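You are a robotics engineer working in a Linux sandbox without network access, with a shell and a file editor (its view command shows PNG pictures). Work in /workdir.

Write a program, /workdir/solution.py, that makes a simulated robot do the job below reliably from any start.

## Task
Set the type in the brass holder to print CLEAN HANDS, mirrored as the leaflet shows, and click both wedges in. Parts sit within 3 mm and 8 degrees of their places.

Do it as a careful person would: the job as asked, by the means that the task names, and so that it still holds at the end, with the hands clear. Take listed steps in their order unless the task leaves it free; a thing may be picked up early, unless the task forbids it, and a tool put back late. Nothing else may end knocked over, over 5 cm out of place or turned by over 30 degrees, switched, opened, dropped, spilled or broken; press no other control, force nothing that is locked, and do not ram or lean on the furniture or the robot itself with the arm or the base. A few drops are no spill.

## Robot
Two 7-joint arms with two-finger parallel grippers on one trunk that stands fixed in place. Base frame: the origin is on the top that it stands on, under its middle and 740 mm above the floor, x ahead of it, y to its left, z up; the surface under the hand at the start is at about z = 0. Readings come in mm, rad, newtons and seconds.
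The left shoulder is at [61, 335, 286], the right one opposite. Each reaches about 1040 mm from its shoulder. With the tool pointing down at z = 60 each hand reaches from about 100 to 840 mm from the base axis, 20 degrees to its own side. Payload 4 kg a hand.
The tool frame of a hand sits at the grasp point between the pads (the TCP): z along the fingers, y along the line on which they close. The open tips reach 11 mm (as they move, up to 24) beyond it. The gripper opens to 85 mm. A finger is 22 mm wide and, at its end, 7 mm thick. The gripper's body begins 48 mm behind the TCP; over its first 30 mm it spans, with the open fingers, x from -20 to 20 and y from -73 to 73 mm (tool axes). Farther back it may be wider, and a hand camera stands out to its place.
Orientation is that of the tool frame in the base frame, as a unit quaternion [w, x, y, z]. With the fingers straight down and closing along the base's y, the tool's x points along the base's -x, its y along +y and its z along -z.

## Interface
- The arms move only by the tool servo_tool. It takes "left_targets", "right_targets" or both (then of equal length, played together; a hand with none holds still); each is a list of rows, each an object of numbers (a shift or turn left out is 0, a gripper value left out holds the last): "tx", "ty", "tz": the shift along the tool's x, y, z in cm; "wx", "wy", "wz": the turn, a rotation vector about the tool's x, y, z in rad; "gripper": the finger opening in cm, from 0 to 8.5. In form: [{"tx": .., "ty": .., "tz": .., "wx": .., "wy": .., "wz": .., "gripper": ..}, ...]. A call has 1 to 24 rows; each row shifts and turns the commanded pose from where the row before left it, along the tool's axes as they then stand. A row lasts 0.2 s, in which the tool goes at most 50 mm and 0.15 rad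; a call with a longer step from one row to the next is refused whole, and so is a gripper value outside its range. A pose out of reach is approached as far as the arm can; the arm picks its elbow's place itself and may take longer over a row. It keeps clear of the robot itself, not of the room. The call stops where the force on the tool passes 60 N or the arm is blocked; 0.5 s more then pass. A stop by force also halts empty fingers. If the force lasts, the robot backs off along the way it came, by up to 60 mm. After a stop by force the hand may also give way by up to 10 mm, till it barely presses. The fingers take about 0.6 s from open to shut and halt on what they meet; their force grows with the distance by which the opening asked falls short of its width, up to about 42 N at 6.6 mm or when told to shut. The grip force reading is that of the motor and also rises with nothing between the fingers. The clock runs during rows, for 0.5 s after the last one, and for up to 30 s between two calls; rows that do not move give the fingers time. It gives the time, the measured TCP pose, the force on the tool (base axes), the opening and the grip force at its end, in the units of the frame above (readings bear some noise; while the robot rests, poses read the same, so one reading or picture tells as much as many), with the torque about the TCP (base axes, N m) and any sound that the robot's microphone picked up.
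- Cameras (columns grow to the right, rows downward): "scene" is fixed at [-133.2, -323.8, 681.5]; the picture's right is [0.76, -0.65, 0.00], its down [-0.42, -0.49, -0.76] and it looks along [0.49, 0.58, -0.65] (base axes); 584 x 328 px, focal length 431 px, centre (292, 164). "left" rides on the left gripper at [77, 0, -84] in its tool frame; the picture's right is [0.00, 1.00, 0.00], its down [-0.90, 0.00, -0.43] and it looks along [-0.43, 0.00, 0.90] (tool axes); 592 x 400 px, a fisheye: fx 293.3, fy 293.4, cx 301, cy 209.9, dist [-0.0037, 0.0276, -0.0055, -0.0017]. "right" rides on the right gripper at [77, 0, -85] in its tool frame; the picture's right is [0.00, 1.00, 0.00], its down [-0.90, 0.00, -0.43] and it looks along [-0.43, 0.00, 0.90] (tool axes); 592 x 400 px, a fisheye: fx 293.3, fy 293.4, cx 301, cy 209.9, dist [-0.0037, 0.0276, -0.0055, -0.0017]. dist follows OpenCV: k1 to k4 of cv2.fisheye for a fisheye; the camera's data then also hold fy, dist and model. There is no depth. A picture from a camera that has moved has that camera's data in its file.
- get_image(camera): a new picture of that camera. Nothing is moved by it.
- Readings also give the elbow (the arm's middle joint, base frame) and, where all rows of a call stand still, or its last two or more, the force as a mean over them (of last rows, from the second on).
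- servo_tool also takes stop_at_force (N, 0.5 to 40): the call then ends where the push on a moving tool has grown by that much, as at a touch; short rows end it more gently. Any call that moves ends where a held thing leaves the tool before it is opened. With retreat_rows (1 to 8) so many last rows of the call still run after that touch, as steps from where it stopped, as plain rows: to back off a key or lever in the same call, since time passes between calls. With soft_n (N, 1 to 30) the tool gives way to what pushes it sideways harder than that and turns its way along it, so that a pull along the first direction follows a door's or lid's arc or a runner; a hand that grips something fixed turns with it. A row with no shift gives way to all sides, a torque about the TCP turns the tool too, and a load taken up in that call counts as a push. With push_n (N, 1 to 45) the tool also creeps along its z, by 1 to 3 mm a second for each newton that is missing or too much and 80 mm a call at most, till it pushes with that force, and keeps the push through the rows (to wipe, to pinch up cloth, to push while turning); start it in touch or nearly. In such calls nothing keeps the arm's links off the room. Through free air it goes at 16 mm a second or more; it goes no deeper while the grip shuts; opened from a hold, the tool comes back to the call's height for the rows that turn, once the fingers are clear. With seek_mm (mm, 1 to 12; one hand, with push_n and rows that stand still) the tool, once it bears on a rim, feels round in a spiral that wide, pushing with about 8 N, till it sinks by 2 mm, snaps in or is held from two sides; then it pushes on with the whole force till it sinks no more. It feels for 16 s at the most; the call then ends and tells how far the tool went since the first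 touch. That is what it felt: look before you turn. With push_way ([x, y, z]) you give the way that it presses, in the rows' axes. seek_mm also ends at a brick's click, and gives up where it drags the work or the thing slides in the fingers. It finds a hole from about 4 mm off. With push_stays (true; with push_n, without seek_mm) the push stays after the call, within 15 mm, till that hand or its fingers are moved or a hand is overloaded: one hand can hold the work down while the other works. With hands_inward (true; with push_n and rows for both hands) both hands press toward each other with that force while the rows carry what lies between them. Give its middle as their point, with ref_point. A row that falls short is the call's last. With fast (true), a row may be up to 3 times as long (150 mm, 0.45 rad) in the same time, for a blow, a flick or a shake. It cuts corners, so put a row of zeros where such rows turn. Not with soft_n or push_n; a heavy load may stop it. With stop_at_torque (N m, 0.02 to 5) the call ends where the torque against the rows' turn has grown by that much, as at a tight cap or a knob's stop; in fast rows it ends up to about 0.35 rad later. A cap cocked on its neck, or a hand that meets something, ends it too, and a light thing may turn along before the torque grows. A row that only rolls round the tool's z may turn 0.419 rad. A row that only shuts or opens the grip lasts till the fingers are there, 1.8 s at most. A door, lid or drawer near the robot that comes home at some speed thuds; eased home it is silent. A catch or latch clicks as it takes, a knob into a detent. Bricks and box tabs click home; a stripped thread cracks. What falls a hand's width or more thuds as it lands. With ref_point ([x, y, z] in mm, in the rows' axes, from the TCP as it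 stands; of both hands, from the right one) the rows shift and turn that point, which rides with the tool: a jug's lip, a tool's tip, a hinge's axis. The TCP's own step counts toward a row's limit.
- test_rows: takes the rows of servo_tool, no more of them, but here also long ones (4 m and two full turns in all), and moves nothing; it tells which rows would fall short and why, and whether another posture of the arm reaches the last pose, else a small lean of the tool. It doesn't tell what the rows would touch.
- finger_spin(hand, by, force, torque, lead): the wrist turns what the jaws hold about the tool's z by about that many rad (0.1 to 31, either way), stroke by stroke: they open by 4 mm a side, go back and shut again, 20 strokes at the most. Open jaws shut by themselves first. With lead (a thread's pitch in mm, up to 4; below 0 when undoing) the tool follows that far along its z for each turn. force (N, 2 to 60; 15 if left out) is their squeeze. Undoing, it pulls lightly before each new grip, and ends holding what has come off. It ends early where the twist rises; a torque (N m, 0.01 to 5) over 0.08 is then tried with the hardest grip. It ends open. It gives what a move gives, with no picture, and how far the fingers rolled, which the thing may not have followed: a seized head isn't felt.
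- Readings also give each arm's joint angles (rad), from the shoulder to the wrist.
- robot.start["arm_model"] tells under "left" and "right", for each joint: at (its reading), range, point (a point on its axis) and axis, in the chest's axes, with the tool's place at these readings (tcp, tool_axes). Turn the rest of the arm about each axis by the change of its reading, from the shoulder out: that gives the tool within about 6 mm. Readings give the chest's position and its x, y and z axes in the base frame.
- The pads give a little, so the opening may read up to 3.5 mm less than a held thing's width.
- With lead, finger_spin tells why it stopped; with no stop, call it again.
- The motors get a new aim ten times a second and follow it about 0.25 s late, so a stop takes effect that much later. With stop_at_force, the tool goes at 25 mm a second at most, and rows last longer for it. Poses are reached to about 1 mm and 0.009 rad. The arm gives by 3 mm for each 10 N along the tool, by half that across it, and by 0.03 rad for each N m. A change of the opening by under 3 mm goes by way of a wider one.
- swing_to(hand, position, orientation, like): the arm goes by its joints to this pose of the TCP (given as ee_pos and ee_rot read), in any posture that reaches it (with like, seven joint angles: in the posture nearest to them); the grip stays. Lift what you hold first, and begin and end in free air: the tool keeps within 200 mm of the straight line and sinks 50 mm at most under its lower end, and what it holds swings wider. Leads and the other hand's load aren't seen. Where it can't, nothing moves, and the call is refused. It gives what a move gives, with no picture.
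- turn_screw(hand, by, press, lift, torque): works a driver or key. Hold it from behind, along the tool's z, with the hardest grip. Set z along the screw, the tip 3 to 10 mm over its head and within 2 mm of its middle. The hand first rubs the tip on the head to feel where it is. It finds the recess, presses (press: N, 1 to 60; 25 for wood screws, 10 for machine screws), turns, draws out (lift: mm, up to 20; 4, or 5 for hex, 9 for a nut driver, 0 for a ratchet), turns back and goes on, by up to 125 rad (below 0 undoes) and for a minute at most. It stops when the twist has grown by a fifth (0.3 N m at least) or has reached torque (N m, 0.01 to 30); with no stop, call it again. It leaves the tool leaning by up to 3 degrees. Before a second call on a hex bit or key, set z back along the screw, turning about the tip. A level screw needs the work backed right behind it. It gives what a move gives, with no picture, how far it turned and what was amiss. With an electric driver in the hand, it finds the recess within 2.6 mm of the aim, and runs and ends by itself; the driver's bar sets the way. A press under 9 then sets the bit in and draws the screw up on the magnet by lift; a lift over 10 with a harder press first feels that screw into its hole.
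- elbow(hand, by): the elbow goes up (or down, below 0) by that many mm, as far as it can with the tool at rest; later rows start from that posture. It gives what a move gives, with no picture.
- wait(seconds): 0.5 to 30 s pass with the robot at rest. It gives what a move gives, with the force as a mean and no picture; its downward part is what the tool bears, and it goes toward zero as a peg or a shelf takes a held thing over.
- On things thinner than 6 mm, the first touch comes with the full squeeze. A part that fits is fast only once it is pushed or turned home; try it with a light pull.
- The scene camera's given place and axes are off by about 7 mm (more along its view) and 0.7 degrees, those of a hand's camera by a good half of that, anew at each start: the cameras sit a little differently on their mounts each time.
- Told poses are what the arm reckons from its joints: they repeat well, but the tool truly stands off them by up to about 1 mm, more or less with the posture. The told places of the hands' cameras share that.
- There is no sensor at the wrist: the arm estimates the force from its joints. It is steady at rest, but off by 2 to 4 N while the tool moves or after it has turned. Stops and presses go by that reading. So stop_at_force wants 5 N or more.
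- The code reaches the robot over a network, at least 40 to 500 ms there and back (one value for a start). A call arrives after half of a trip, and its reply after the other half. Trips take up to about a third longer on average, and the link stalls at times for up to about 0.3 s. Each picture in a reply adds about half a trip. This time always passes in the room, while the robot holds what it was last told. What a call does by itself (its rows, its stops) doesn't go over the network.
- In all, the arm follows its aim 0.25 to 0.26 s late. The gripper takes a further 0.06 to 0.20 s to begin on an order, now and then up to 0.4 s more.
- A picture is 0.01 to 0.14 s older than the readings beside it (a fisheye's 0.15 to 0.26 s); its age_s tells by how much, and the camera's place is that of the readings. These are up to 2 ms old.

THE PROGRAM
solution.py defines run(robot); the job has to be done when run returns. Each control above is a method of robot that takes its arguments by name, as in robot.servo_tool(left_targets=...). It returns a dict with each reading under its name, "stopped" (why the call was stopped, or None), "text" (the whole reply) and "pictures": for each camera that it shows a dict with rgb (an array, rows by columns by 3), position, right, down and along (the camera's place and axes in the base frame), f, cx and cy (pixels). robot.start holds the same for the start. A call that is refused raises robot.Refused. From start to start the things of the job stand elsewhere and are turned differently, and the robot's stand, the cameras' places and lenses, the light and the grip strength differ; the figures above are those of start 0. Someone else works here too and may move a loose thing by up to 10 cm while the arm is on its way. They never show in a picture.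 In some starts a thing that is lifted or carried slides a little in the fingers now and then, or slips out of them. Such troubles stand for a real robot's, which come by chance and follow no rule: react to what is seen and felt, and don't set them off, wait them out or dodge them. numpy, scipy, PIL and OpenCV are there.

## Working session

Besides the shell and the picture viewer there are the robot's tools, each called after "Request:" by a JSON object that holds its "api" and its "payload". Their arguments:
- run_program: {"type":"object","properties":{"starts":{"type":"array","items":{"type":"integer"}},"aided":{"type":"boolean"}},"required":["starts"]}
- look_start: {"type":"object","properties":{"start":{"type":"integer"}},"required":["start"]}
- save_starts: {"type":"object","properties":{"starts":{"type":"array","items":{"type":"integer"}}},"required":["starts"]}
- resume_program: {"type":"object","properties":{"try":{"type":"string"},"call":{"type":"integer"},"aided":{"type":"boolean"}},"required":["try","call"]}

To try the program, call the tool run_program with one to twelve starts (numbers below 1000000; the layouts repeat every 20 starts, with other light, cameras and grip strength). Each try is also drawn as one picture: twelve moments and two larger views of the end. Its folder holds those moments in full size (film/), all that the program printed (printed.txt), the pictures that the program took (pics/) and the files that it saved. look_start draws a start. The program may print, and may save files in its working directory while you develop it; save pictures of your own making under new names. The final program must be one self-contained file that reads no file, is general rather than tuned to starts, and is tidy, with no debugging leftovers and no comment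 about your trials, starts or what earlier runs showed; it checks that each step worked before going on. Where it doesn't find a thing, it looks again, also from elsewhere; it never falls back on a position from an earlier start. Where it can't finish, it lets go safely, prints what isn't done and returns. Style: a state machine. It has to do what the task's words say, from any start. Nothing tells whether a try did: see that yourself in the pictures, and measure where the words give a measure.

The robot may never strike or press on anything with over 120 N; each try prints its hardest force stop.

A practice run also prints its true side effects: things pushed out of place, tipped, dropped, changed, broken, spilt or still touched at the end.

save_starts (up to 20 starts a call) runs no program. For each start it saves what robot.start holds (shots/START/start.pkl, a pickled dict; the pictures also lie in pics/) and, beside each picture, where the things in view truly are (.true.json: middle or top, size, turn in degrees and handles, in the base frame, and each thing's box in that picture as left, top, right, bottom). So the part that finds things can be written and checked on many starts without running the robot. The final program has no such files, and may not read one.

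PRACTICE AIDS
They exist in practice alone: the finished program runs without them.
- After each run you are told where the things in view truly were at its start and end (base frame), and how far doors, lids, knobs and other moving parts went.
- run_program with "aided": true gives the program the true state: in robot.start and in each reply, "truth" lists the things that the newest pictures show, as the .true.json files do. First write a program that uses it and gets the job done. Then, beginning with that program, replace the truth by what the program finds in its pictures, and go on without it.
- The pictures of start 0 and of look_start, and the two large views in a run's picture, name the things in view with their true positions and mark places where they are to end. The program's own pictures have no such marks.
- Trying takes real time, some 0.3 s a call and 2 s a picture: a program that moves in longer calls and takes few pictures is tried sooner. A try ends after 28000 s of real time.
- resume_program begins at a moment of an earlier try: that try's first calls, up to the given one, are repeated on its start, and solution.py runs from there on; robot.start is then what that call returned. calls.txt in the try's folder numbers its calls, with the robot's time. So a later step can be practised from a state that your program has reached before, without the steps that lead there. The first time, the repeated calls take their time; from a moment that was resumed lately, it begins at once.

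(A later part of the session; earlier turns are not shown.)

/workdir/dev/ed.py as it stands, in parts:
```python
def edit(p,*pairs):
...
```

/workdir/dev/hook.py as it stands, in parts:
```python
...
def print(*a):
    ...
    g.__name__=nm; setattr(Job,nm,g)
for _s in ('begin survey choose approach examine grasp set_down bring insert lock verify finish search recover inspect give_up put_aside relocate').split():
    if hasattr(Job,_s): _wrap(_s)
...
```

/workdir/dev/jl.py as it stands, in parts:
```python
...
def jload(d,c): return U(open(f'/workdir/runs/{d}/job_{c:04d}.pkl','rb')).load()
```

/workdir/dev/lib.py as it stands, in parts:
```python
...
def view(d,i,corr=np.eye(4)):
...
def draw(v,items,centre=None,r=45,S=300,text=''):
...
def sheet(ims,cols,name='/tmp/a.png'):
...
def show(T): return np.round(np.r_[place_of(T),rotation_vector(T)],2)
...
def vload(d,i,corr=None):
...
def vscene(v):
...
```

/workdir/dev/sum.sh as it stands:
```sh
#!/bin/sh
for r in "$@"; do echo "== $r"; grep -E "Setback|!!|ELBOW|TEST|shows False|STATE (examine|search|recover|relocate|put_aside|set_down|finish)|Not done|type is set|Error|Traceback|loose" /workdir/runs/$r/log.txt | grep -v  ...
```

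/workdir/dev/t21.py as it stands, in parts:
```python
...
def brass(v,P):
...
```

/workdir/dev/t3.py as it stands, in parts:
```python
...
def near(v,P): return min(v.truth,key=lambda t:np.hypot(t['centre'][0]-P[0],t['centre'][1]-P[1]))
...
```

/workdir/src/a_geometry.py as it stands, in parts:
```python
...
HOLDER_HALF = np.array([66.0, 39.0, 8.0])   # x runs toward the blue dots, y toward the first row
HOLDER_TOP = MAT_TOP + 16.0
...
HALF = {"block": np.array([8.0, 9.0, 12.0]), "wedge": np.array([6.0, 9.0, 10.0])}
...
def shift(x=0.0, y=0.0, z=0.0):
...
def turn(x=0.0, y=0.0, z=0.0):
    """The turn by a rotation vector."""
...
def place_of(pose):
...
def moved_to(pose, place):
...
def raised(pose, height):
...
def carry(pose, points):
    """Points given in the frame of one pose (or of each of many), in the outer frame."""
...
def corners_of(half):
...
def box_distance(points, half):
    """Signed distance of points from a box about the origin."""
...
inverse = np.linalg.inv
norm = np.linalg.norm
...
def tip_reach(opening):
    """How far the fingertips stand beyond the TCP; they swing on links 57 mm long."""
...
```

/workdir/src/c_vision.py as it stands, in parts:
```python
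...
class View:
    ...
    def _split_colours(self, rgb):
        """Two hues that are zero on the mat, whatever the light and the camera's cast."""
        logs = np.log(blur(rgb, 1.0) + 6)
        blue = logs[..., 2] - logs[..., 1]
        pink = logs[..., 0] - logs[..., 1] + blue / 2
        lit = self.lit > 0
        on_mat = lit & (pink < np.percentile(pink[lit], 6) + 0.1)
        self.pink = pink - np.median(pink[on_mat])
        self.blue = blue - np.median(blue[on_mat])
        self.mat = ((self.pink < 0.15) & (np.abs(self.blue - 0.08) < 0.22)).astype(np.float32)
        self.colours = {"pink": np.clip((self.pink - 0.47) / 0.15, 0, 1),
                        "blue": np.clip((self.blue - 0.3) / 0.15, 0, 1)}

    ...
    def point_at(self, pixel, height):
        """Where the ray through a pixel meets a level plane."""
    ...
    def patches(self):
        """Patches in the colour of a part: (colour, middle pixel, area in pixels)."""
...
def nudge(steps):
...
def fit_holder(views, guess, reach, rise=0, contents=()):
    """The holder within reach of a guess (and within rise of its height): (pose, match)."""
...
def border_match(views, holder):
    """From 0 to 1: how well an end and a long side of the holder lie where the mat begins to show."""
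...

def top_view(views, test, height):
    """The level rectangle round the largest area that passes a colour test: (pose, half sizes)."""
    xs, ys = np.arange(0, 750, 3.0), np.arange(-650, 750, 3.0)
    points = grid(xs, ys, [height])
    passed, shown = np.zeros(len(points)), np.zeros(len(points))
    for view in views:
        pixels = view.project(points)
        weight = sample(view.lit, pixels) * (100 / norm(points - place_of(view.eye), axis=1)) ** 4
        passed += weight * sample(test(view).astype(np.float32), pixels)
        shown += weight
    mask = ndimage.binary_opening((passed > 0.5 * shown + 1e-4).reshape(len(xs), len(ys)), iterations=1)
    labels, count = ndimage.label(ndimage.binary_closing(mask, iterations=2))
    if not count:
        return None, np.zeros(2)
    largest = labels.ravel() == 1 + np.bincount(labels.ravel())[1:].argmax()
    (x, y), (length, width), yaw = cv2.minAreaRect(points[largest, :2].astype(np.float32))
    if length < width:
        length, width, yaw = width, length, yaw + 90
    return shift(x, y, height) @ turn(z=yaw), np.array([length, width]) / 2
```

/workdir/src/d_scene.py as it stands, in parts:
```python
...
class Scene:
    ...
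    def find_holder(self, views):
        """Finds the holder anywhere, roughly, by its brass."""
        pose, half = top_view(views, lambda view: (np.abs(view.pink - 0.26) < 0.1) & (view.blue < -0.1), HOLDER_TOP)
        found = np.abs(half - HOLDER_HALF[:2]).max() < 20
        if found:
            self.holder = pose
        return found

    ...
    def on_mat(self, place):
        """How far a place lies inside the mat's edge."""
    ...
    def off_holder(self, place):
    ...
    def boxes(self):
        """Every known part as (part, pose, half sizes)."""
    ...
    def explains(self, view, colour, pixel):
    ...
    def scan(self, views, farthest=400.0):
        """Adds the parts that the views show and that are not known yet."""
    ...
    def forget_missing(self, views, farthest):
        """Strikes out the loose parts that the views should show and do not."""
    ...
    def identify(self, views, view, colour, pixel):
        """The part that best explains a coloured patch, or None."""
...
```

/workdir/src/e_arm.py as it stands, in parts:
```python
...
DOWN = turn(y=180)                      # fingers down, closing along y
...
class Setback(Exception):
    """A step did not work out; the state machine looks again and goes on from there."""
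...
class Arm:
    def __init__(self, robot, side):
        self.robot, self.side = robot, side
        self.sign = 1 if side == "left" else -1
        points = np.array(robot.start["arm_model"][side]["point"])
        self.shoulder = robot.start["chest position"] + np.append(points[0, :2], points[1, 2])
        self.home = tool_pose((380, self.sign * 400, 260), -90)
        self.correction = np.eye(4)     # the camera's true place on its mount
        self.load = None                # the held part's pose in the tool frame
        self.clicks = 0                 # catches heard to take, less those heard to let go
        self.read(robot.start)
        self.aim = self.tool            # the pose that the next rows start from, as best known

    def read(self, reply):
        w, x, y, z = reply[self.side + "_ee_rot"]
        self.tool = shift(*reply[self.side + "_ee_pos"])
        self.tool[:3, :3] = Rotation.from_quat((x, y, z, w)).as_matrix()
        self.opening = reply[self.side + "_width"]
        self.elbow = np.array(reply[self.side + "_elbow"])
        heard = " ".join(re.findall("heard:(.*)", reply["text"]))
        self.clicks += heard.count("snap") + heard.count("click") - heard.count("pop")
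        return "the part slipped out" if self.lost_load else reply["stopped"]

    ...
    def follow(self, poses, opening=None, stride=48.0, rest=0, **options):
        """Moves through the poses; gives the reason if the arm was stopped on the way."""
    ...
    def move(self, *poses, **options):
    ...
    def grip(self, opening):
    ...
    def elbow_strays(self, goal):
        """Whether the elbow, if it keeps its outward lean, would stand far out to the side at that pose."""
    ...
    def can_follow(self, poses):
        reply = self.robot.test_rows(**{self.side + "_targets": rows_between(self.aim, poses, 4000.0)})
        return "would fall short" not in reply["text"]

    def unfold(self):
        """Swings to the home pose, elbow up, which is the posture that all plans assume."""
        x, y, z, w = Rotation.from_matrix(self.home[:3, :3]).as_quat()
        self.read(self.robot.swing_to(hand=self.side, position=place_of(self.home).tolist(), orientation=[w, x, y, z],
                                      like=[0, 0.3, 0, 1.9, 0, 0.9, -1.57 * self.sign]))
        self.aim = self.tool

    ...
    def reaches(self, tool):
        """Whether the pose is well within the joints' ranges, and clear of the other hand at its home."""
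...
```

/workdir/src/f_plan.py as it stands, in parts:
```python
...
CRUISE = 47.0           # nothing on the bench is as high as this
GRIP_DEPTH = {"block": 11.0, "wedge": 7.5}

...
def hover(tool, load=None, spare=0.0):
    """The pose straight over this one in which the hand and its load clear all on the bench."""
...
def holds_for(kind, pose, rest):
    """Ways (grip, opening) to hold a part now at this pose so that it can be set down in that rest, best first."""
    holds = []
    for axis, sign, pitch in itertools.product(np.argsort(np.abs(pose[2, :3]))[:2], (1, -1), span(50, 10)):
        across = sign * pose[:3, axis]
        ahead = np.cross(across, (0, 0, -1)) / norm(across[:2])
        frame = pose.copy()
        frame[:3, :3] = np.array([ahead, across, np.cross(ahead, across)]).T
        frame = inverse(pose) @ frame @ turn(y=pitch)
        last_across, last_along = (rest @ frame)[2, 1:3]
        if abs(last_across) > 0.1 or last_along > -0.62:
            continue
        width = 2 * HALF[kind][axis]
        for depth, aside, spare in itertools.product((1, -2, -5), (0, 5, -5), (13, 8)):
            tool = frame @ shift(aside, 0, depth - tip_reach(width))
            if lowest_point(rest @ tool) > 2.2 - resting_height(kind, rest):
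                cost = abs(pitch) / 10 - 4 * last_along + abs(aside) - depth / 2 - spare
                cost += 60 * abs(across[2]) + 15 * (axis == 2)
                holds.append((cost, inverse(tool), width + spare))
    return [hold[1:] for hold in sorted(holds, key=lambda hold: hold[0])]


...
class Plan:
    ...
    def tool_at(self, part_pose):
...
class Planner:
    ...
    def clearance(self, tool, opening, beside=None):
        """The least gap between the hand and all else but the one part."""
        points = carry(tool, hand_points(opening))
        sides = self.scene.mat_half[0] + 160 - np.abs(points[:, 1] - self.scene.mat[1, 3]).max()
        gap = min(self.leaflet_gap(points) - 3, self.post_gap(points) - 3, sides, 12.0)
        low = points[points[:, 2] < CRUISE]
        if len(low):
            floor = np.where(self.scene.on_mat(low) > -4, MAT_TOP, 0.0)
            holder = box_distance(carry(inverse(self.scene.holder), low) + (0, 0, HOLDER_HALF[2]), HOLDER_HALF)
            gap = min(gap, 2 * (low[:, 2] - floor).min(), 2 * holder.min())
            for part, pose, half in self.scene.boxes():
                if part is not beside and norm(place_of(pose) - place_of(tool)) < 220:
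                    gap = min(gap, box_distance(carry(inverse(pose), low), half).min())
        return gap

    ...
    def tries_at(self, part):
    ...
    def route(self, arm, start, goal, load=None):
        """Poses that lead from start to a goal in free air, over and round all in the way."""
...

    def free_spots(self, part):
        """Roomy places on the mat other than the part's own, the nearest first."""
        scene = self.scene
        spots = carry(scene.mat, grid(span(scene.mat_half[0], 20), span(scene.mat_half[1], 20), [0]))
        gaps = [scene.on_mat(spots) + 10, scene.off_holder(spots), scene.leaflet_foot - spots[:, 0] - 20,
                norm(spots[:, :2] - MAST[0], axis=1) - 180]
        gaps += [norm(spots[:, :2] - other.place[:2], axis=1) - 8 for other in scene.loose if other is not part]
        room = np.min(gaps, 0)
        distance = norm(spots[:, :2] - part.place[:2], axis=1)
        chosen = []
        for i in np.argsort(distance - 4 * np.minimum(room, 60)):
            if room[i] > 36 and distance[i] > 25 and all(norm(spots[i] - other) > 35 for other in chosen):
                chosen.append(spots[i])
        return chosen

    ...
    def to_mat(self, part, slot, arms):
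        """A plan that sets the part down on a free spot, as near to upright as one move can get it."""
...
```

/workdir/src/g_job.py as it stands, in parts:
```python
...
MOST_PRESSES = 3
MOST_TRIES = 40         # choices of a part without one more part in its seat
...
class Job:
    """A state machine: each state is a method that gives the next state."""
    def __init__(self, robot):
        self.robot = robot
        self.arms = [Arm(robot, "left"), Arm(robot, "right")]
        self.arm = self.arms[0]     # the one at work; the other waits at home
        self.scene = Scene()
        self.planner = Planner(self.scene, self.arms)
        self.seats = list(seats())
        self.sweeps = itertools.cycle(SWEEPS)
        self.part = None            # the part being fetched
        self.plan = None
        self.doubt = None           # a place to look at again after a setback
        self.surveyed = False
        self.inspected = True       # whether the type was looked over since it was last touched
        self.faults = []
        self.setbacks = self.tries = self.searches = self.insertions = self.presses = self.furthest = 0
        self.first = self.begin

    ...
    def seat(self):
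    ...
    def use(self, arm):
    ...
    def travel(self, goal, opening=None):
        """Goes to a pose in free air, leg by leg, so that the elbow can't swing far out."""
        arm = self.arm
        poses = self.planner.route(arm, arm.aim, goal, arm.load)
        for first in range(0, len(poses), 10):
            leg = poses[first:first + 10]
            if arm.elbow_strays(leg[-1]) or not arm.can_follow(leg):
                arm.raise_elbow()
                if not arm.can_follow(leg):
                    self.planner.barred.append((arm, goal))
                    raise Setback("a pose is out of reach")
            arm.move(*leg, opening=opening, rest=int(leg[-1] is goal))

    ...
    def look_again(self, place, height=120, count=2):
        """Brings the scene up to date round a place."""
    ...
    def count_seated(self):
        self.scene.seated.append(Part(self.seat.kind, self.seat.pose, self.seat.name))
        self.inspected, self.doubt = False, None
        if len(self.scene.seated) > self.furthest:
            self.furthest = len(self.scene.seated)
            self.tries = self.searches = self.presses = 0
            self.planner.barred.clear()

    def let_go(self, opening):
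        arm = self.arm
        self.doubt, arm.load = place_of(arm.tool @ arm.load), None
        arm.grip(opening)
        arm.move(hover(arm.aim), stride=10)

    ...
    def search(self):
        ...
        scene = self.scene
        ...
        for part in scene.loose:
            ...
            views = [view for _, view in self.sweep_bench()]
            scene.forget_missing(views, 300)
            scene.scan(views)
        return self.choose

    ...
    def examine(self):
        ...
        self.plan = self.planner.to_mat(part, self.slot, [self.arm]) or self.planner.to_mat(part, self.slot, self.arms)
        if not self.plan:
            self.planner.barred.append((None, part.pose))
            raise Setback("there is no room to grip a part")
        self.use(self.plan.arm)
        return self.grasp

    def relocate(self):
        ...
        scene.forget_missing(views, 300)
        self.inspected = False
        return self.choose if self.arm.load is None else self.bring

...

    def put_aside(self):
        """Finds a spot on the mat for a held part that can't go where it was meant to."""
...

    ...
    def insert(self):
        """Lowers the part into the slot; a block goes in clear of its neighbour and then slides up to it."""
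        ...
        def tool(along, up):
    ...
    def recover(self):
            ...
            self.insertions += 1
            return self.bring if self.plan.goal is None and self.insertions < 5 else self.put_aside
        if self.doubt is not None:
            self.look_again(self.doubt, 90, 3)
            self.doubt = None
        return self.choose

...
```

```bash
cd /workdir && grep -nE "pic .* relocate" runs/019_start16/log.txt | head -12; python3 - <<'E'
exec(open('/workdir/dev/lib.py').read())
L=open('/workdir/runs/019_start16/log.txt').read().split('\n')
ids=[int(l.split()[1]) for l in L if l.strip().startswith('pic') and 'relocate' in l]
ims=[]
for k in range(0,len(ids),3):
    vs=[vload('019_start16',i) for i in ids[k:k+3]]
    S=vscene(vs[0]); 
    p,h=top_view(vs, lambda view: (np.abs(view.pink - 0.26) < 0.1) & (view.blue < -0.1), HOLDER_TOP)
    print(ids[k:k+3],show(p),h, S.find_holder(vs), )
    q,m=fit_holder(vs,p,16,contents=S.seated); print(show(q),m,border_match(vs,q))
    for v,i in zip(vs,ids[k:k+3]):
        im=draw(v,[('holder',p)],S=592,text=str(i)); m=((np.abs(v.pink - 0.26) < 0.1) & (v.blue < -0.1))*v.lit>0
        im[m]=im[m]//2+np.uint8([100,0,100]); ims.append(im)
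sheet(ims,3)
E
```

```text
153:    pic 32 right relocate
156:    pic 33 right relocate
159:    pic 34 right relocate
208:    pic 43 right relocate
211:    pic 44 right relocate
214:    pic 45 right relocate
247:    pic 49 right relocate
250:    pic 50 right relocate
253:    pic 51 right relocate
352:    pic 70 right relocate
355:    pic 71 right relocate
358:    pic 72 right relocate
[32, 33, 34] [ 627. -101.   22.    0.    0.   90.] [111.  60.] False
[631.31 -85.87  21.18   0.     0.    80.71] 0.23590113846476599 0.0
[43, 44, 45] [ 625.5 -102.5   22.     0.     0.    90. ] [109.5  61.5] False
[631.06 -85.5   21.43   0.     0.    80.06] 0.2325188282270488 0.0
[49, 50, 51] [ 628.5 -101.    22.     0.     0.    90. ] [111.   61.5] False
[632.16 -86.68  21.92   0.     0.    81.48] 0.23399354075406972 0.0
[70, 71, 72] [303.  37.  22.   0.   0.  90.] [65.99998474 38.99999237] True
[302.57  35.17  20.31   0.     0.    90.07] 0.6469182260876206 1.0
```

View /tmp/a.png

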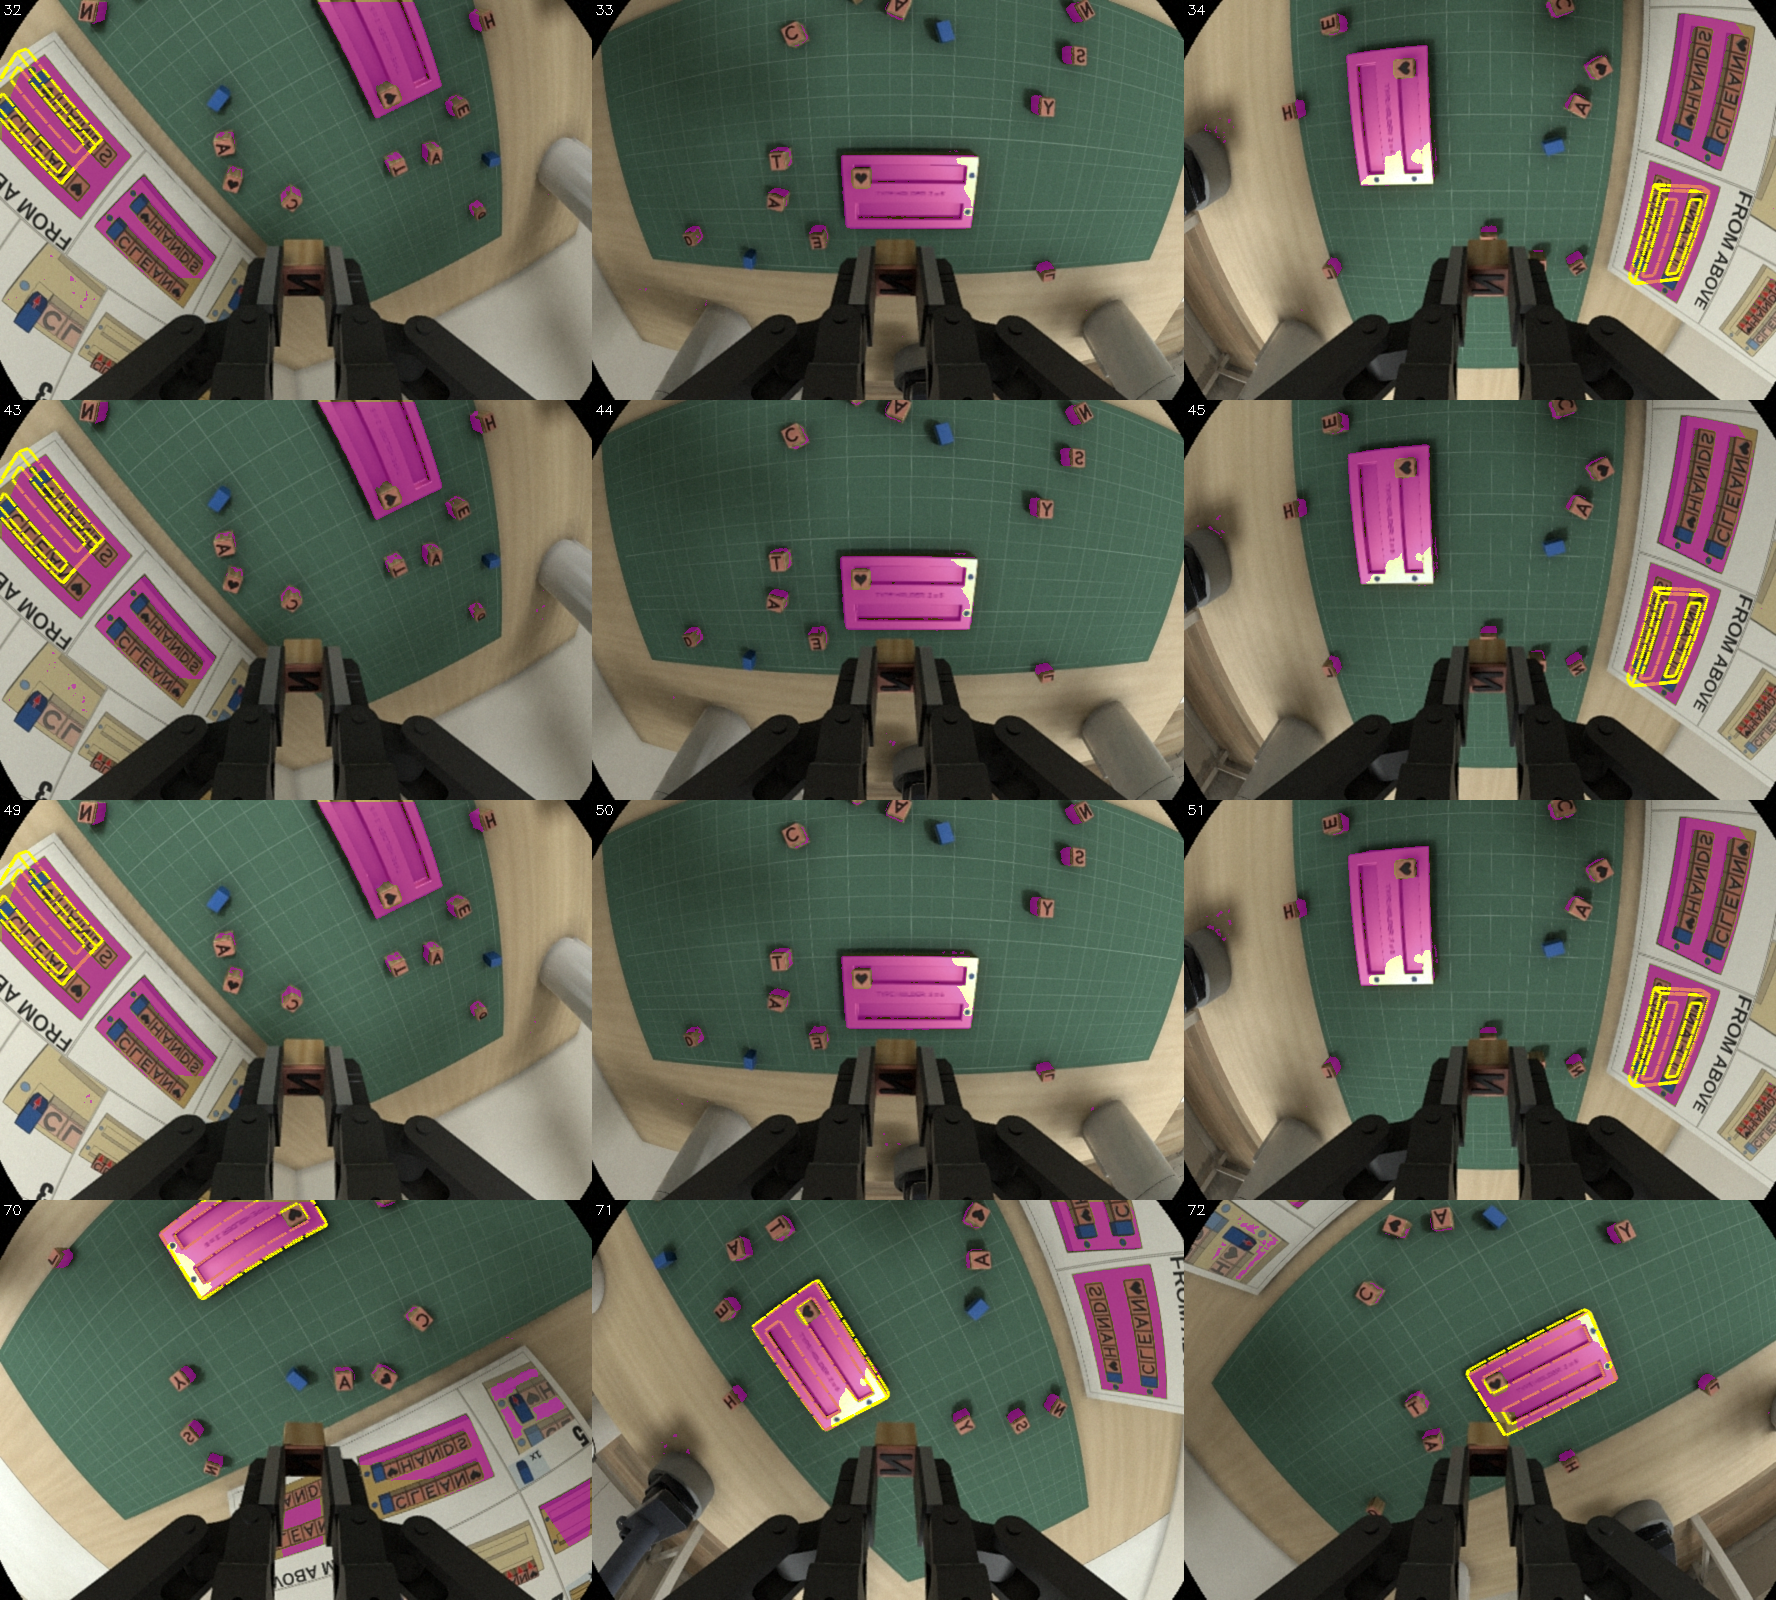

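```bash
cd /workdir && cp -r src /tmp/src_before_nudge && python3 - <<'E'
import sys; sys.path.insert(0,'dev'); from ed import edit
edit('src/c_vision.py',
('''def top_view(views, test, height):
    """The level rectangle round the largest area that passes a colour test: (pose, half sizes)."""''',
'''def top_view(views, test, height, allowed=lambda points: True):
    """The level rectangle round the largest allowed area that passes a colour test: (pose, half sizes)."""'''),
('''(passed > 0.5 * shown + 1e-4).reshape(len(xs), len(ys)), iterations=1)''',
 '''(allowed(points) & (passed > 0.5 * shown + 1e-4)).reshape(len(xs), len(ys)))'''),
('''        self.colours = {''','''        self.brass = (np.abs(self.pink - 0.26) < 0.1) & (self.blue < -0.1) | (logs[..., :2].min(-1) > np.log(240))
        self.colours = {'''),
)
edit('src/d_scene.py',
('''        """Finds the holder anywhere, roughly, by its brass."""
        pose, half = top_view(views, lambda view: (np.abs(view.pink - 0.26) < 0.1) & (view.blue < -0.1), HOLDER_TOP)''',
'''        """Finds the holder roughly by its brass: on the mat, as the leaflet shows holders too."""
        pose, half = top_view(views, lambda view: view.brass, HOLDER_TOP, lambda points: self.on_mat(points) > -15)'''))
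edit('src/e_arm.py',
('''        self.elbow = np.array(reply[self.side + "_elbow"])
''','''        self.elbow = np.array(reply[self.side + "_elbow"])
        self.bend = np.degrees(reply[self.side + "_joint angles"][5])
'''),
('''        self.read(robot.start)
        self.aim''','''        self.refusals = 0               # poses in a row that the arm could not get to
        self.read(robot.start)
        self.aim'''),
('''        return "would fall short" not in reply["text"]
''','''        self.refusals = self.refusals + 1 if "would fall short" in reply["text"] else 0
        return not self.refusals
'''),
('''        x, y, z, w = Rotation.from_matrix(self.home[:3, :3]).as_quat()
''','''        rise = self.home[2, 3] - self.aim[2, 3]
        if rise > 40:
            self.follow([raised(self.aim, rise)])
        x, y, z, w = Rotation.from_matrix(self.home[:3, :3]).as_quat()
'''),
('''-1.57 * self.sign]))
        self.aim = self.tool''','''-1.57 * self.sign]))
        self.aim, self.refusals = self.tool, 0'''),
)
edit('src/f_plan.py',
('''            holder = box_distance(carry(inverse(self.scene.holder), low) + (0, 0, HOLDER_HALF[2]), HOLDER_HALF)
            gap = min(gap, 2 * (low[:, 2] - floor).min(), 2 * holder.min())''',
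'''            middle = raised(self.scene.holder, -HOLDER_HALF[2])
            holder = box_distance(carry(inverse(middle), low), HOLDER_HALF + (1.2, 1.2, 0))
            gap = min(gap, 2 * (low[:, 2] - floor).min(), 6 * holder.min())'''),
('''itertools.product((1, -2, -5), (0, 5, -5), (13, 8))''','''itertools.product((1, -2, -4.7), (0, 5, -5), (13, 8))'''),
('''    def free_spots(self, part):''','''    def to_nudge(self, part, arms):
        """The arm, and its first and last pose, that draws a part by its top toward more room."""
        scene = self.scene
        corners = carry(part.pose, corners_of(HALF[part.kind]))
        top = corners[corners[:, 2] > corners[:, 2].max() - 2].mean(0)
        others = np.array([place_of(pose) for other, pose, _ in scene.boxes() if other is not part] + [(0, 0, 0)])
        on_holder = scene.off_holder(part.place)[0] < 0

        def crowding(way):
            path = part.place + np.outer((0.3, 0.6, 1.0), way)
            walls = np.zeros(3) + 100 if on_holder else np.minimum(scene.off_holder(path), scene.leaflet_foot - path[:, 0])
            gaps = np.c_[norm(path[:, None, :2] - others[:, :2], axis=-1), walls + 9]
            return (np.maximum(gaps, 1) ** -4.0).sum()

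        yaws = range(0, 360, 90 if on_holder else 45)
        ways = sorted((NUDGE * (scene.holder @ turn(z=yaw))[:3, 0] for yaw in yaws), key=crowding)[:3]
        for way, arm, yaw in itertools.product(np.roll(ways, -self.tries_at(part), 0), arms, yaws):
            first = moved_to(scene.holder @ turn(z=yaw) @ DOWN, top + (0, 0, tip_reach(0) - 1.5))
            path = [shift(*share * way) @ first for share in (0, 0.5, 1)]
            if all(arm.reaches(tool) and self.clearance(tool, 0, part) > 0.3 for tool in path):
                return arm, first, path[-1]
        return None

    def free_spots(self, part):'''),
('''GRIP_DEPTH = {''','''NUDGE = 24.0
GRIP_DEPTH = {'''),
)
edit('src/g_job.py',
('''        arm = self.arm
        poses = self.planner.route(arm, arm.aim, goal, arm.load)''','''        arm = self.arm
        if arm.bend < 0 or arm.refusals > 2:
            arm.unfold()
        poses = self.planner.route(arm, arm.aim, goal, arm.load)'''),
('''            if arm.elbow_strays(leg[-1]) or''','''            if arm.bend < 22 or arm.elbow_strays(leg[-1]) or'''),
('''        if not self.plan:
            self.planner.barred.append((None, part.pose))
            raise Setback("there is no room to grip a part")
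        self.use(self.plan.arm)''','''        if not self.plan or self.planner.tries_at(part) == 3:
            return self.nudge
        self.use(self.plan.arm)'''),
('''    def put_aside(self):''','''    def nudge(self):
        """Draws a part that the fingers can't get round to a roomier place, with their shut tips on its top."""
        part = self.part
        stroke = self.planner.to_nudge(part, self.free_arms)
        self.planner.barred.append((None, part.pose))
        if not stroke:
            raise Setback("there is no room to get at a part")
        arm, first, last = stroke
        self.use(arm)
        self.travel(hover(first), 0)
        self.scene.loose.remove(part)
        self.mistrust(place_of(first + last) / 2)
        arm.move(raised(first, 8), stride=5, stop_at_force=10)
        arm.move(first, last, raised(last, 8), stride=2)
        arm.move(hover(last))
        return self.choose

    def put_aside(self):'''),
('''        self.doubt = None           # a place to look at again after a setback
        self.surveyed = False
        self.inspected = True       # whether the type was looked over since it was last touched
''','''        self.doubt = None           # a place to look at again before the next part is chosen
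        self.surveyed = False
        self.inspection_due = False
'''),
('''        self.inspected, self.doubt = False, None
''','''        self.doubt = None
        self.inspection_due = len(self.scene.seated) == len(self.seats) or self.seat.kind == "wedge"
'''),
('''    def let_go(self, opening):''','''    def mistrust(self, place):
        """Marks a place to be looked at again, and with it the type if that is near."""
        self.doubt = place
        self.inspection_due |= self.scene.off_holder(place)[0] < 30

    def let_go(self, opening):'''),
('''        self.doubt, arm.load = place_of(arm.tool @ arm.load), None
        arm.grip(opening)''','''        self.doubt, arm.load = place_of(arm.tool @ arm.load), None
        arm.grip(opening)'''),
('''        scene = self.scene
        if not self.locked and self.presses < MOST_PRESSES:
            return self.lock
        done = len(scene.seated) == len(self.seats)
        if not self.inspected and (done or self.seat.kind == "wedge"):
            return self.inspect
        self.tries += 1
        if done or self.tries > MOST_TRIES:''','''        scene = self.scene
        if self.doubt is not None:
            place, self.doubt = self.doubt, None
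            self.look_again(place, 90, 3)
        if not self.locked and self.presses < MOST_PRESSES:
            return self.lock
        if self.inspection_due:
            return self.inspect
        self.tries += 1
        if len(scene.seated) == len(self.seats) or self.tries > MOST_TRIES:'''),
('''        scene.forget_missing(views, 300)
        self.inspected = False
''','''        scene.forget_missing(views, 300)
        self.inspection_due = True
'''),
('''        self.inspected = False
        arm.move(tool(lead, 29), stride=6)''','''        self.inspection_due = True
        arm.move(tool(lead, 29), stride=6)'''),
('''        self.inspected = True
''','''        self.inspection_due = False
'''),
('''            self.doubt, arm.load = place_of(arm.tool @ arm.load), None
            self.inspected &= self.scene.off_holder(self.doubt)[0] > 30
''','''            self.mistrust(place_of(arm.tool @ arm.load))
            arm.load = None
'''),
('''self.insertions < 5 else self.put_aside
        if self.doubt is not None:
            self.look_again(self.doubt, 90, 3)
            self.doubt = None
        return self.choose''','''self.insertions < 4 else self.put_aside
        return self.choose'''),
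)
E
sed -i 's/give_up put_aside relocate/nudge put_aside relocate/' dev/hook.py; sed -i 's/examine|search|recover/examine|nudge|search|recover/' dev/sum.sh; ./build.sh; cat > /tmp/t.py <<'E'
exec(open('/workdir/dev/jl.py').read())
import os
for d,c in (('019_start18',383),('019_start17',148),('019_start16',466)):
    j,s=jload(d,c); p=j.part; print(d,s,show(p.pose))
    t=time.time(); pl=j.planner.to_mat(p,j.slot,j.arms); print('to_mat',pl and (show(pl.tool_at(p.pose)),pl.opening),time.time()-t)
    for k in range(3):
        r=j.planner.to_nudge(p,j.arms); print(r and (r[0].side,show(r[1]),show(r[2]))); j.planner.barred.append((None,p.pose))
E
python3 /tmp/t.py
```

```text
1800 solution.py
019_start18 recover [321.5   12.47  27.47  37.53 -37.38 -84.57]
to_mat None 1.0865743160247803
('left', array([318.63,  12.43,  64.34, 127.17, 127.39,  -0.  ]), array([294.63,  12.39,  64.34, 127.17, 127.39,  -0.  ]))
('left', array([318.63,  12.43,  64.34, 127.17, 127.39,  -0.  ]), array([342.63,  12.47,  64.34, 127.17, 127.39,  -0.  ]))
('left', array([318.63,  12.43,  64.34, 127.17, 127.39,  -0.  ]), array([318.67, -11.57,  64.34, 127.17, 127.39,  -0.  ]))
019_start17 recover [323.6   44.3   24.04  43.28 101.22 -99.63]
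to_mat None 1.1309819221496582
('left', array([322.69,  44.08,  58.2 , 127.79, 126.77,  -0.  ]), array([298.69,  44.27,  58.2 , 127.79, 126.77,  -0.  ]))
('left', array([322.69,  44.08,  58.2 , 127.79, 126.77,  -0.  ]), array([346.69,  43.89,  58.2 , 127.79, 126.77,  -0.  ]))
('left', array([322.69,  44.08,  58.2 , 127.79, 126.77,  -0.  ]), array([322.49,  20.08,  58.2 , 127.79, 126.77,  -0.  ]))
019_start16 recover [325.63  47.47  27.95  43.44  49.32 -14.31]
to_mat None 1.0057783126831055
('left', array([331.98,  44.86,  65.65, 127.25, 127.31,  -0.  ]), array([355.98,  44.87,  65.65, 127.25, 127.31,  -0.  ]))
('left', array([331.98,  44.86,  65.65, 127.25, 127.31,  -0.  ]), array([307.98,  44.85,  65.65, 127.25, 127.31,  -0.  ]))
('left', array([331.98,  44.86,  65.65, 127.25, 127.31,  -0.  ]), array([331.99,  20.86,  65.65, 127.25, 127.31,  -0.  ]))
```

```bash
cd /workdir && rm -f dev/monkey.txt && cat > dev/r1.py <<'E'
job.inspection_due=False; job.planner.barred.clear(); job.doubt=None
for a in job.arms: a.refusals=0; a.bend=40
_cs=Job.count_seated
def cs(self):
    _cs(self)
    if len(self.scene.seated)>=STOP: self.tries=1000
import builtins; builtins.STOP=len(job.scene.seated)+2
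Job.count_seated=cs
E
echo "019_start18 383 r1.py choose" > dev/resume.txt; sed -n 380,386p runs/019_start18/calls.txt
```

```text
380 489.6 s servo_tool
381 489.9 s test_rows
382 491.5 s servo_tool
383 491.7 s get_image
384 497.2 s wait
385 498.2 s servo_tool
386 499.6 s test_rows
```

Request:
{"api": "resume_program", "payload": {"try": "019_start18", "call": 383, "aided": true}}

```text
start 18: the program ran to its end; ended at 1661 s after 969 calls; force stops 0; side effects: none; picture: runs/020_start18/film.png
truly, at the start (base frame, mm): heart type block middle [219.0, -29.0, 18.0], turned 27.0 degrees; letter n type block middle [397.0, 53.0, 18.0], turned 72.0 degrees; letter a type block middle [195.0, 22.0, 18.0], turned -9.0 degrees; letter e type block middle [192.0, 61.0, 18.0], turned -31.0 degrees; letter l type block middle [283.0, 256.0, 18.0], turned -102.0 degrees; letter c type block middle [244.0, 150.0, 18.0], turned 6.0 degrees; letter s type block middle [315.0, -330.0, 18.0], turned 174.0 degrees; letter d type block middle [400.0, 225.0, 18.0], turned 4.0 degrees; letter n type block middle [463.0, 53.0, 18.0], turned -28.0 degrees; letter a type block middle [255.0, 99.0, 18.0], turned -15.0 degrees; letter h type block middle [441.0, -151.0, 18.0], turned 6.0 degrees; heart type block middle [425.0, 171.0, 18.0], turned -34.0 degrees; locking wedge middle [347.0, 164.0, 16.0], turned 46.0 degrees; locking wedge middle [257.0, -269.0, 16.0], turned -177.0 degrees; letter t type block middle [341.0, 114.0, 18.0], turned -90.0 degrees; letter y type block middle [398.0, -146.0, 18.0], turned -87.0 degrees
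truly, at the end (base frame, mm): heart type block middle [324.0, 31.0, 24.0], turned -90.0 degrees; letter n type block middle [399.0, 7.0, 18.0], turned -81.0 degrees; letter a type block middle [195.0, 22.0, 18.0], turned -9.0 degrees; letter e type block middle [192.0, 61.0, 18.0], turned -31.0 degrees; letter l type block middle [283.0, 256.0, 18.0], turned -102.0 degrees; letter c type block middle [244.0, 150.0, 18.0], turned 6.0 degrees; letter s type block middle [315.0, -330.0, 18.0], turned 174.0 degrees; letter d type block middle [400.0, 225.0, 18.0], turned 4.0 degrees; letter n type block middle [323.0, 14.0, 27.0], turned -90.0 degrees; letter a type block middle [255.0, 99.0, 18.0], turned -15.0 degrees; letter h type block middle [441.0, -151.0, 18.0], turned 6.0 degrees; heart type block middle [425.0, 171.0, 18.0], turned -34.0 degrees; locking wedge middle [347.0, 164.0, 16.0], turned 46.0 degrees; locking wedge middle [257.0, -269.0, 16.0], turned -177.0 degrees; letter y type block middle [398.0, -146.0, 18.0], turned -87.0 degrees; letter t type block middle [341.0, 114.0, 18.0], turned -90.0 degrees
 got
Setback: stopped in row 3 (left hand): the force on the tool changed by as much as was asked; the commanded pose now lies on the row's line, as far along as the tool got
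Setback: stopped in row 4 (left hand): the force on the tool changed by as much as was asked; the commanded pose now lies on the row's line, as far along as the tool got
Setback: stopped in row 4 (left hand): the force on the tool changed by as much as was asked; the commanded pose now lies on the row's line, as far along as the tool got
Setback: stopped in row 4 (left hand): the force on the tool changed by as much as was asked; the commanded pose now lies on the row's line, as far along as the tool got
Setback: stopped in row 4 (left hand): the force on the tool changed by as much as was asked; the commanded pose now lies on the row's line, as far along as the tool got
Setback: stopped in row 3 (left hand): the force on the tool changed by as much as was asked; the commanded pose now lies on the row's line, as far along as the tool got
Setback: stopped in row 3 (left hand): the force on the tool changed by as much as was asked; the commanded pose now lies on the row's line, as far along as the tool got
Setback: stopped in row 4 (left hand): the force on the tool changed by as much as was asked; the commanded pose now lies on the row's line, as far along as the tool got
Setback: stopped in row 4 (left hand): the force on the tool changed by as much as was asked; the commanded pose now lies on the row's line, as far along as the tool got
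Setback: stopped in row 4 (left hand): the force on the tool changed by as much as was asked; the commanded pose now lies on the row's line, as far along as the tool got
Setback: stopped in row 4 (left hand): the force on the tool changed by as much as was asked; the commanded pose now lies on the row's line, as far along as the tool got
Setback: stopped in row 3 (left hand): the force on the tool changed by as much as was asked; the commanded pose now lies on the row's line, as far along as the tool got
Setback: stopped in row 4 (left hand): the force on the tool changed by as much as was asked; the commanded pose now lies on the row's line, as far along as the tool got
Not done: N in row 1
Not done: A in row 1
Not done: E in row 1
Not done: L in row 1
Not done: C in row 1
Not done: wedge in row 1
Not done: S in row 2
Not done: D in row 2
Not done: N in row 2
Not done: A in row 2
Not done: H in row 2
Not done: heart in row 2
Not done: wedge in row 2
```

```bash
cd /workdir && grep -nE "^STATE|Setback|>>|!!|truth|  part |TEST|ELBOW" runs/020_start18/log.txt | cut -c1-200 | head -60; grep -c nudge runs/020_start18/solution.py
```

```text
1:STATE choose call 383 t 492 1 (None, [321.0, 12.0, 27.0])
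2:STATE examine call 383 t 492 1 (None, [321.0, 12.0, 27.0])
17:    part None [321.5  12.5  27.5  37.5 -37.4 -84.6] 0.71
18:      truth N [322.0, 13.0, 27.0] -90.0 45 est-true [-0.5 -0.5  0.5]
19:STATE choose call 406 t 516 1 (None, [321.0, 12.0, 27.0])
20:STATE examine call 406 t 516 1 (None, [420.0, -16.0, 14.0])
29:    part None [ 420.5  -16.    14.   117.2   19.2 -117.2] 0.82
30:      truth N [420.0, -15.0, 14.0] 20.0 90 est-true [ 0.5 -1.   0. ]
31:STATE grasp call 419 t 531 1 (None, [420.0, -16.0, 14.0])
37:STATE set_down call 427 t 546 1 (None, [420.0, -16.0, 14.0])
39:    !! left 550.8 left hand out of reach, approached as far as the arm can: row 1
40:    ELBOW left [283. 245. 632.] [269. 230. 637.] [0.1 0.1 0.3]
45:STATE choose call 436 t 562 1 (None, [420.0, -16.0, 14.0])
46:STATE examine call 436 t 562 1 (None, [322.0, 12.0, 28.0])
47:    !! left 567.0 left hand out of reach, approached as far as the arm can: row 1
48:    ELBOW left [424. 475. 441.] [383. 306. 555.] [-0.1 -0.3 -0.2]
62:    part None [321.8  12.1  27.9  34.  -32.3 -84.8] 0.75
63:      truth N [322.0, 13.0, 27.0] -90.0 45 est-true [-0.2 -0.9  0.9]
64:STATE choose call 458 t 588 1 (None, [322.0, 12.0, 28.0])
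65:STATE examine call 458 t 588 1 (None, [440.0, -36.0, 18.0])
75:    part N [439.4 -35.7  18.    0.    0.   81.4] 0.94
76:      truth N [440.0, -35.0, 18.0] -99.0 0 est-true [-0.6 -0.7  0. ]
77:STATE choose call 473 t 604 1 ('N', [439.0, -36.0, 18.0])
78:STATE approach call 473 t 604 1 ('N', [439.0, -36.0, 18.0])
81:    part N [440.2 -35.3  18.    0.    0.   80.5] 0.94
82:      truth N [440.0, -35.0, 18.0] -99.0 0 est-true [ 0.2 -0.3  0. ]
83:STATE grasp call 476 t 607 1 ('N', [440.0, -35.0, 18.0])
87:STATE bring call 480 t 614 1 ('N', [440.0, -35.0, 18.0])
91:      truth N [323.0, 15.0, 59.0] -91.0 0 est-true [-0.1 -0.1 -0.4]
92:STATE insert call 483 t 616 1 ('N', [440.0, -35.0, 18.0])
94:    !! left 618.7 stopped in row 3 (left hand): the force on the tool changed by as much as was asked; the commanded pose now lies on the row's line, as far along as the tool got
96:Setback: stopped in row 3 (left hand): the force on the tool changed by as much as was asked; the commanded pose now lies on the row's line, as far along as the tool got
97:STATE recover call 485 t 619 1 ('N', [440.0, -35.0, 18.0])
101:STATE bring call 487 t 622 1 ('N', [440.0, -35.0, 18.0])
105:      truth N [325.0, 14.0, 59.0] -90.0 1 est-true [-0.7  0.1 -0.7]
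106:STATE insert call 490 t 623 1 ('N', [440.0, -35.0, 18.0])
108:    !! left 626.2 stopped in row 4 (left hand): the force on the tool changed by as much as was asked; the commanded pose now lies on the row's line, as far along as the tool got
110:Setback: stopped in row 4 (left hand): the force on the tool changed by as much as was asked; the commanded pose now lies on the row's line, as far along as the tool got
111:STATE recover call 492 t 626 1 ('N', [440.0, -35.0, 18.0])
115:STATE put_aside call 494 t 629 1 ('N', [440.0, -35.0, 18.0])
116:STATE set_down call 494 t 629 1 ('N', [440.0, -35.0, 18.0])
121:STATE choose call 500 t 638 1 ('N', [440.0, -35.0, 18.0])
122:STATE inspect call 500 t 638 1 ('N', [440.0, -35.0, 18.0])
128:STATE choose call 508 t 645 1 ('N', [440.0, -35.0, 18.0])
129:STATE approach call 508 t 645 1 ('N', [400.0, 4.0, 18.0])
133:    part N [399.4   4.3  18.    0.    0.   99.9] 0.91
134:      truth N [400.0, 5.0, 18.0] -81.0 0 est-true [-0.6 -0.7  0. ]
135:STATE grasp call 513 t 651 1 ('N', [399.0, 4.0, 18.0])
139:STATE bring call 517 t 658 1 ('N', [399.0, 4.0, 18.0])
143:      truth N [323.0, 15.0, 59.0] -90.0 1 est-true [-0.2  0.2 -0.8]
144:STATE insert call 520 t 659 1 ('N', [399.0, 4.0, 18.0])
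146:    !! left 662.6 stopped in row 3 (left hand): the force on the tool changed by as much as was asked; the commanded pose now lies on the row's line, as far along as the tool got
148:Setback: stopped in row 3 (left hand): the force on the tool changed by as much as was asked; the commanded pose now lies on the row's line, as far along as the tool got
149:STATE recover call 522 t 663 1 ('N', [399.0, 4.0, 18.0])
153:STATE bring call 524 t 666 1 ('N', [399.0, 4.0, 18.0])
157:      truth N [324.0, 15.0, 59.0] -90.0 2 est-true [-0.7  0.  -0.4]
158:STATE insert call 527 t 667 1 ('N', [399.0, 4.0, 18.0])
160:    !! left 670.1 stopped in row 3 (left hand): the force on the tool changed by as much as was asked; the commanded pose now lies on the row's line, as far along as the tool got
162:Setback: stopped in row 3 (left hand): the force on the tool changed by as much as was asked; the commanded pose now lies on the row's line, as far along as the tool got
163:STATE recover call 529 t 670 1 ('N', [399.0, 4.0, 18.0])
10
```

```bash
cd /workdir && rm -f dev/resume.txt; grep -E "^    pic" runs/020_start18/log.txt | head -40 | tr '\n' ';'; cat > /tmp/t.py <<'E'
exec(open('/workdir/dev/lib.py').read())
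def dbg(d,ids,target,far=220):
    vs=[vload(d,i) for i in ids]; S=vscene(vs[0]); S.loose=[p for p in S.loose if norm(p.place-target)>15]
    print('==',ids)
    for k,v in enumerate(vs):
        for colour,pixel,area in v.patches():
            place=v.point_at(pixel,26)
            if norm(place[:2]-target[:2])<25:
                dist=norm(place-place_of(v.eye)); size=area*(dist/v.focal[0])**2
                ex=S.explains(v,colour,pixel); p=None if ex or size<8 else S.identify(vs,v,colour,pixel)
                print(k,colour,place.round(),round(size),'explained' if ex else '',p and (p.name,show(p.pose),round(p.match,2)))
    n=len(S.loose); S.scan(vs,far); print('scan',[(p.name,show(p.pose),round(p.match,2)) for p in S.loose[n:]])
T=np.array([322,13,27.])
dbg('019_start18',[65,66,67],T)
import re
L=open('/workdir/runs/020_start18/log.txt').read().split('\n')
ids=[int(l.split()[1]) for l in L if l.strip().startswith('pic') and 'inspect' in l][:2]
dbg('020_start18',ids,T)
sheet([draw(vload('020_start18',i),[],T,70,500) for i in ids],2)
E
python3 /tmp/t.py
```

```text
    pic 0 left examine;    pic 1 left examine;    pic 2 left examine;    pic 3 left examine;    pic 4 left examine;    pic 5 left examine;    pic 6 left examine;    pic 7 left examine;    pic 8 left examine;    pic 9 left examine;    pic 10 left examine;    pic 11 left examine;    pic 12 left examine;    pic 13 left examine;    pic 14 left examine;    pic 15 left examine;    pic 16 left approach;    pic 17 left bring;    pic 18 left bring;    pic 19 left inspect;    pic 20 left inspect;    pic 21 left approach;    pic 22 left bring;    pic 23 left bring;    pic 24 left inspect;    pic 25 left inspect;    pic 26 left approach;    pic 27 left bring;    pic 28 left bring;    pic 29 left inspect;    pic 30 left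 inspect;    pic 31 left approach;    pic 32 left bring;    pic 33 left bring;    pic 34 left inspect;    pic 35 left inspect;    pic 36 left approach;    pic 37 left bring;    pic 38 left bring;    pic 39 left inspect;== [65, 66, 67]
0 pink [323.  20.  26.] 488 explained None
0 wood [313.  22.  26.] 1 explained None
0 wood [335.  21.  26.] 40 explained None
0 wood [334.  12.  26.] 12 explained None
1 pink [319.  25.  26.] 371 explained None
1 wood [324.  13.  26.] 2 explained None
1 wood [324.  20.  26.] 9 explained None
1 wood [325.  25.  26.] 12 explained None
1 wood [331.  25.  26.] 1 explained None
2 pink [318.  25.  26.] 268 explained None
2 wood [325.  18.  26.] 4 explained None
2 wood [321.  18.  26.] 2 explained None
2 wood [316.  20.  26.] 13 explained None
scan []
== [19, 20]
0 pink [320.  25.  26.] 410 explained None
0 wood [326.  17.  26.] 13 explained None
0 wood [336.  20.  26.] 1 explained None
0 wood [328.  23.  26.] 21 explained None
0 wood [334.  25.  26.] 3 explained None
0 wood [335.  29.  26.] 2 explained None
0 wood [334.  34.  26.] 5 explained None
1 pink [322.  24.  26.] 459 explained None
1 wood [329.  16.  26.] 16 explained None
1 wood [331.  22.  26.] 41 explained None
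1 wood [334.  15.  26.] 1 explained None
1 wood [335.  13.  26.] 1 explained None
1 wood [337.  26.  26.] 1 explained None
1 wood [337.  31.  26.] 1 explained None
scan []
```

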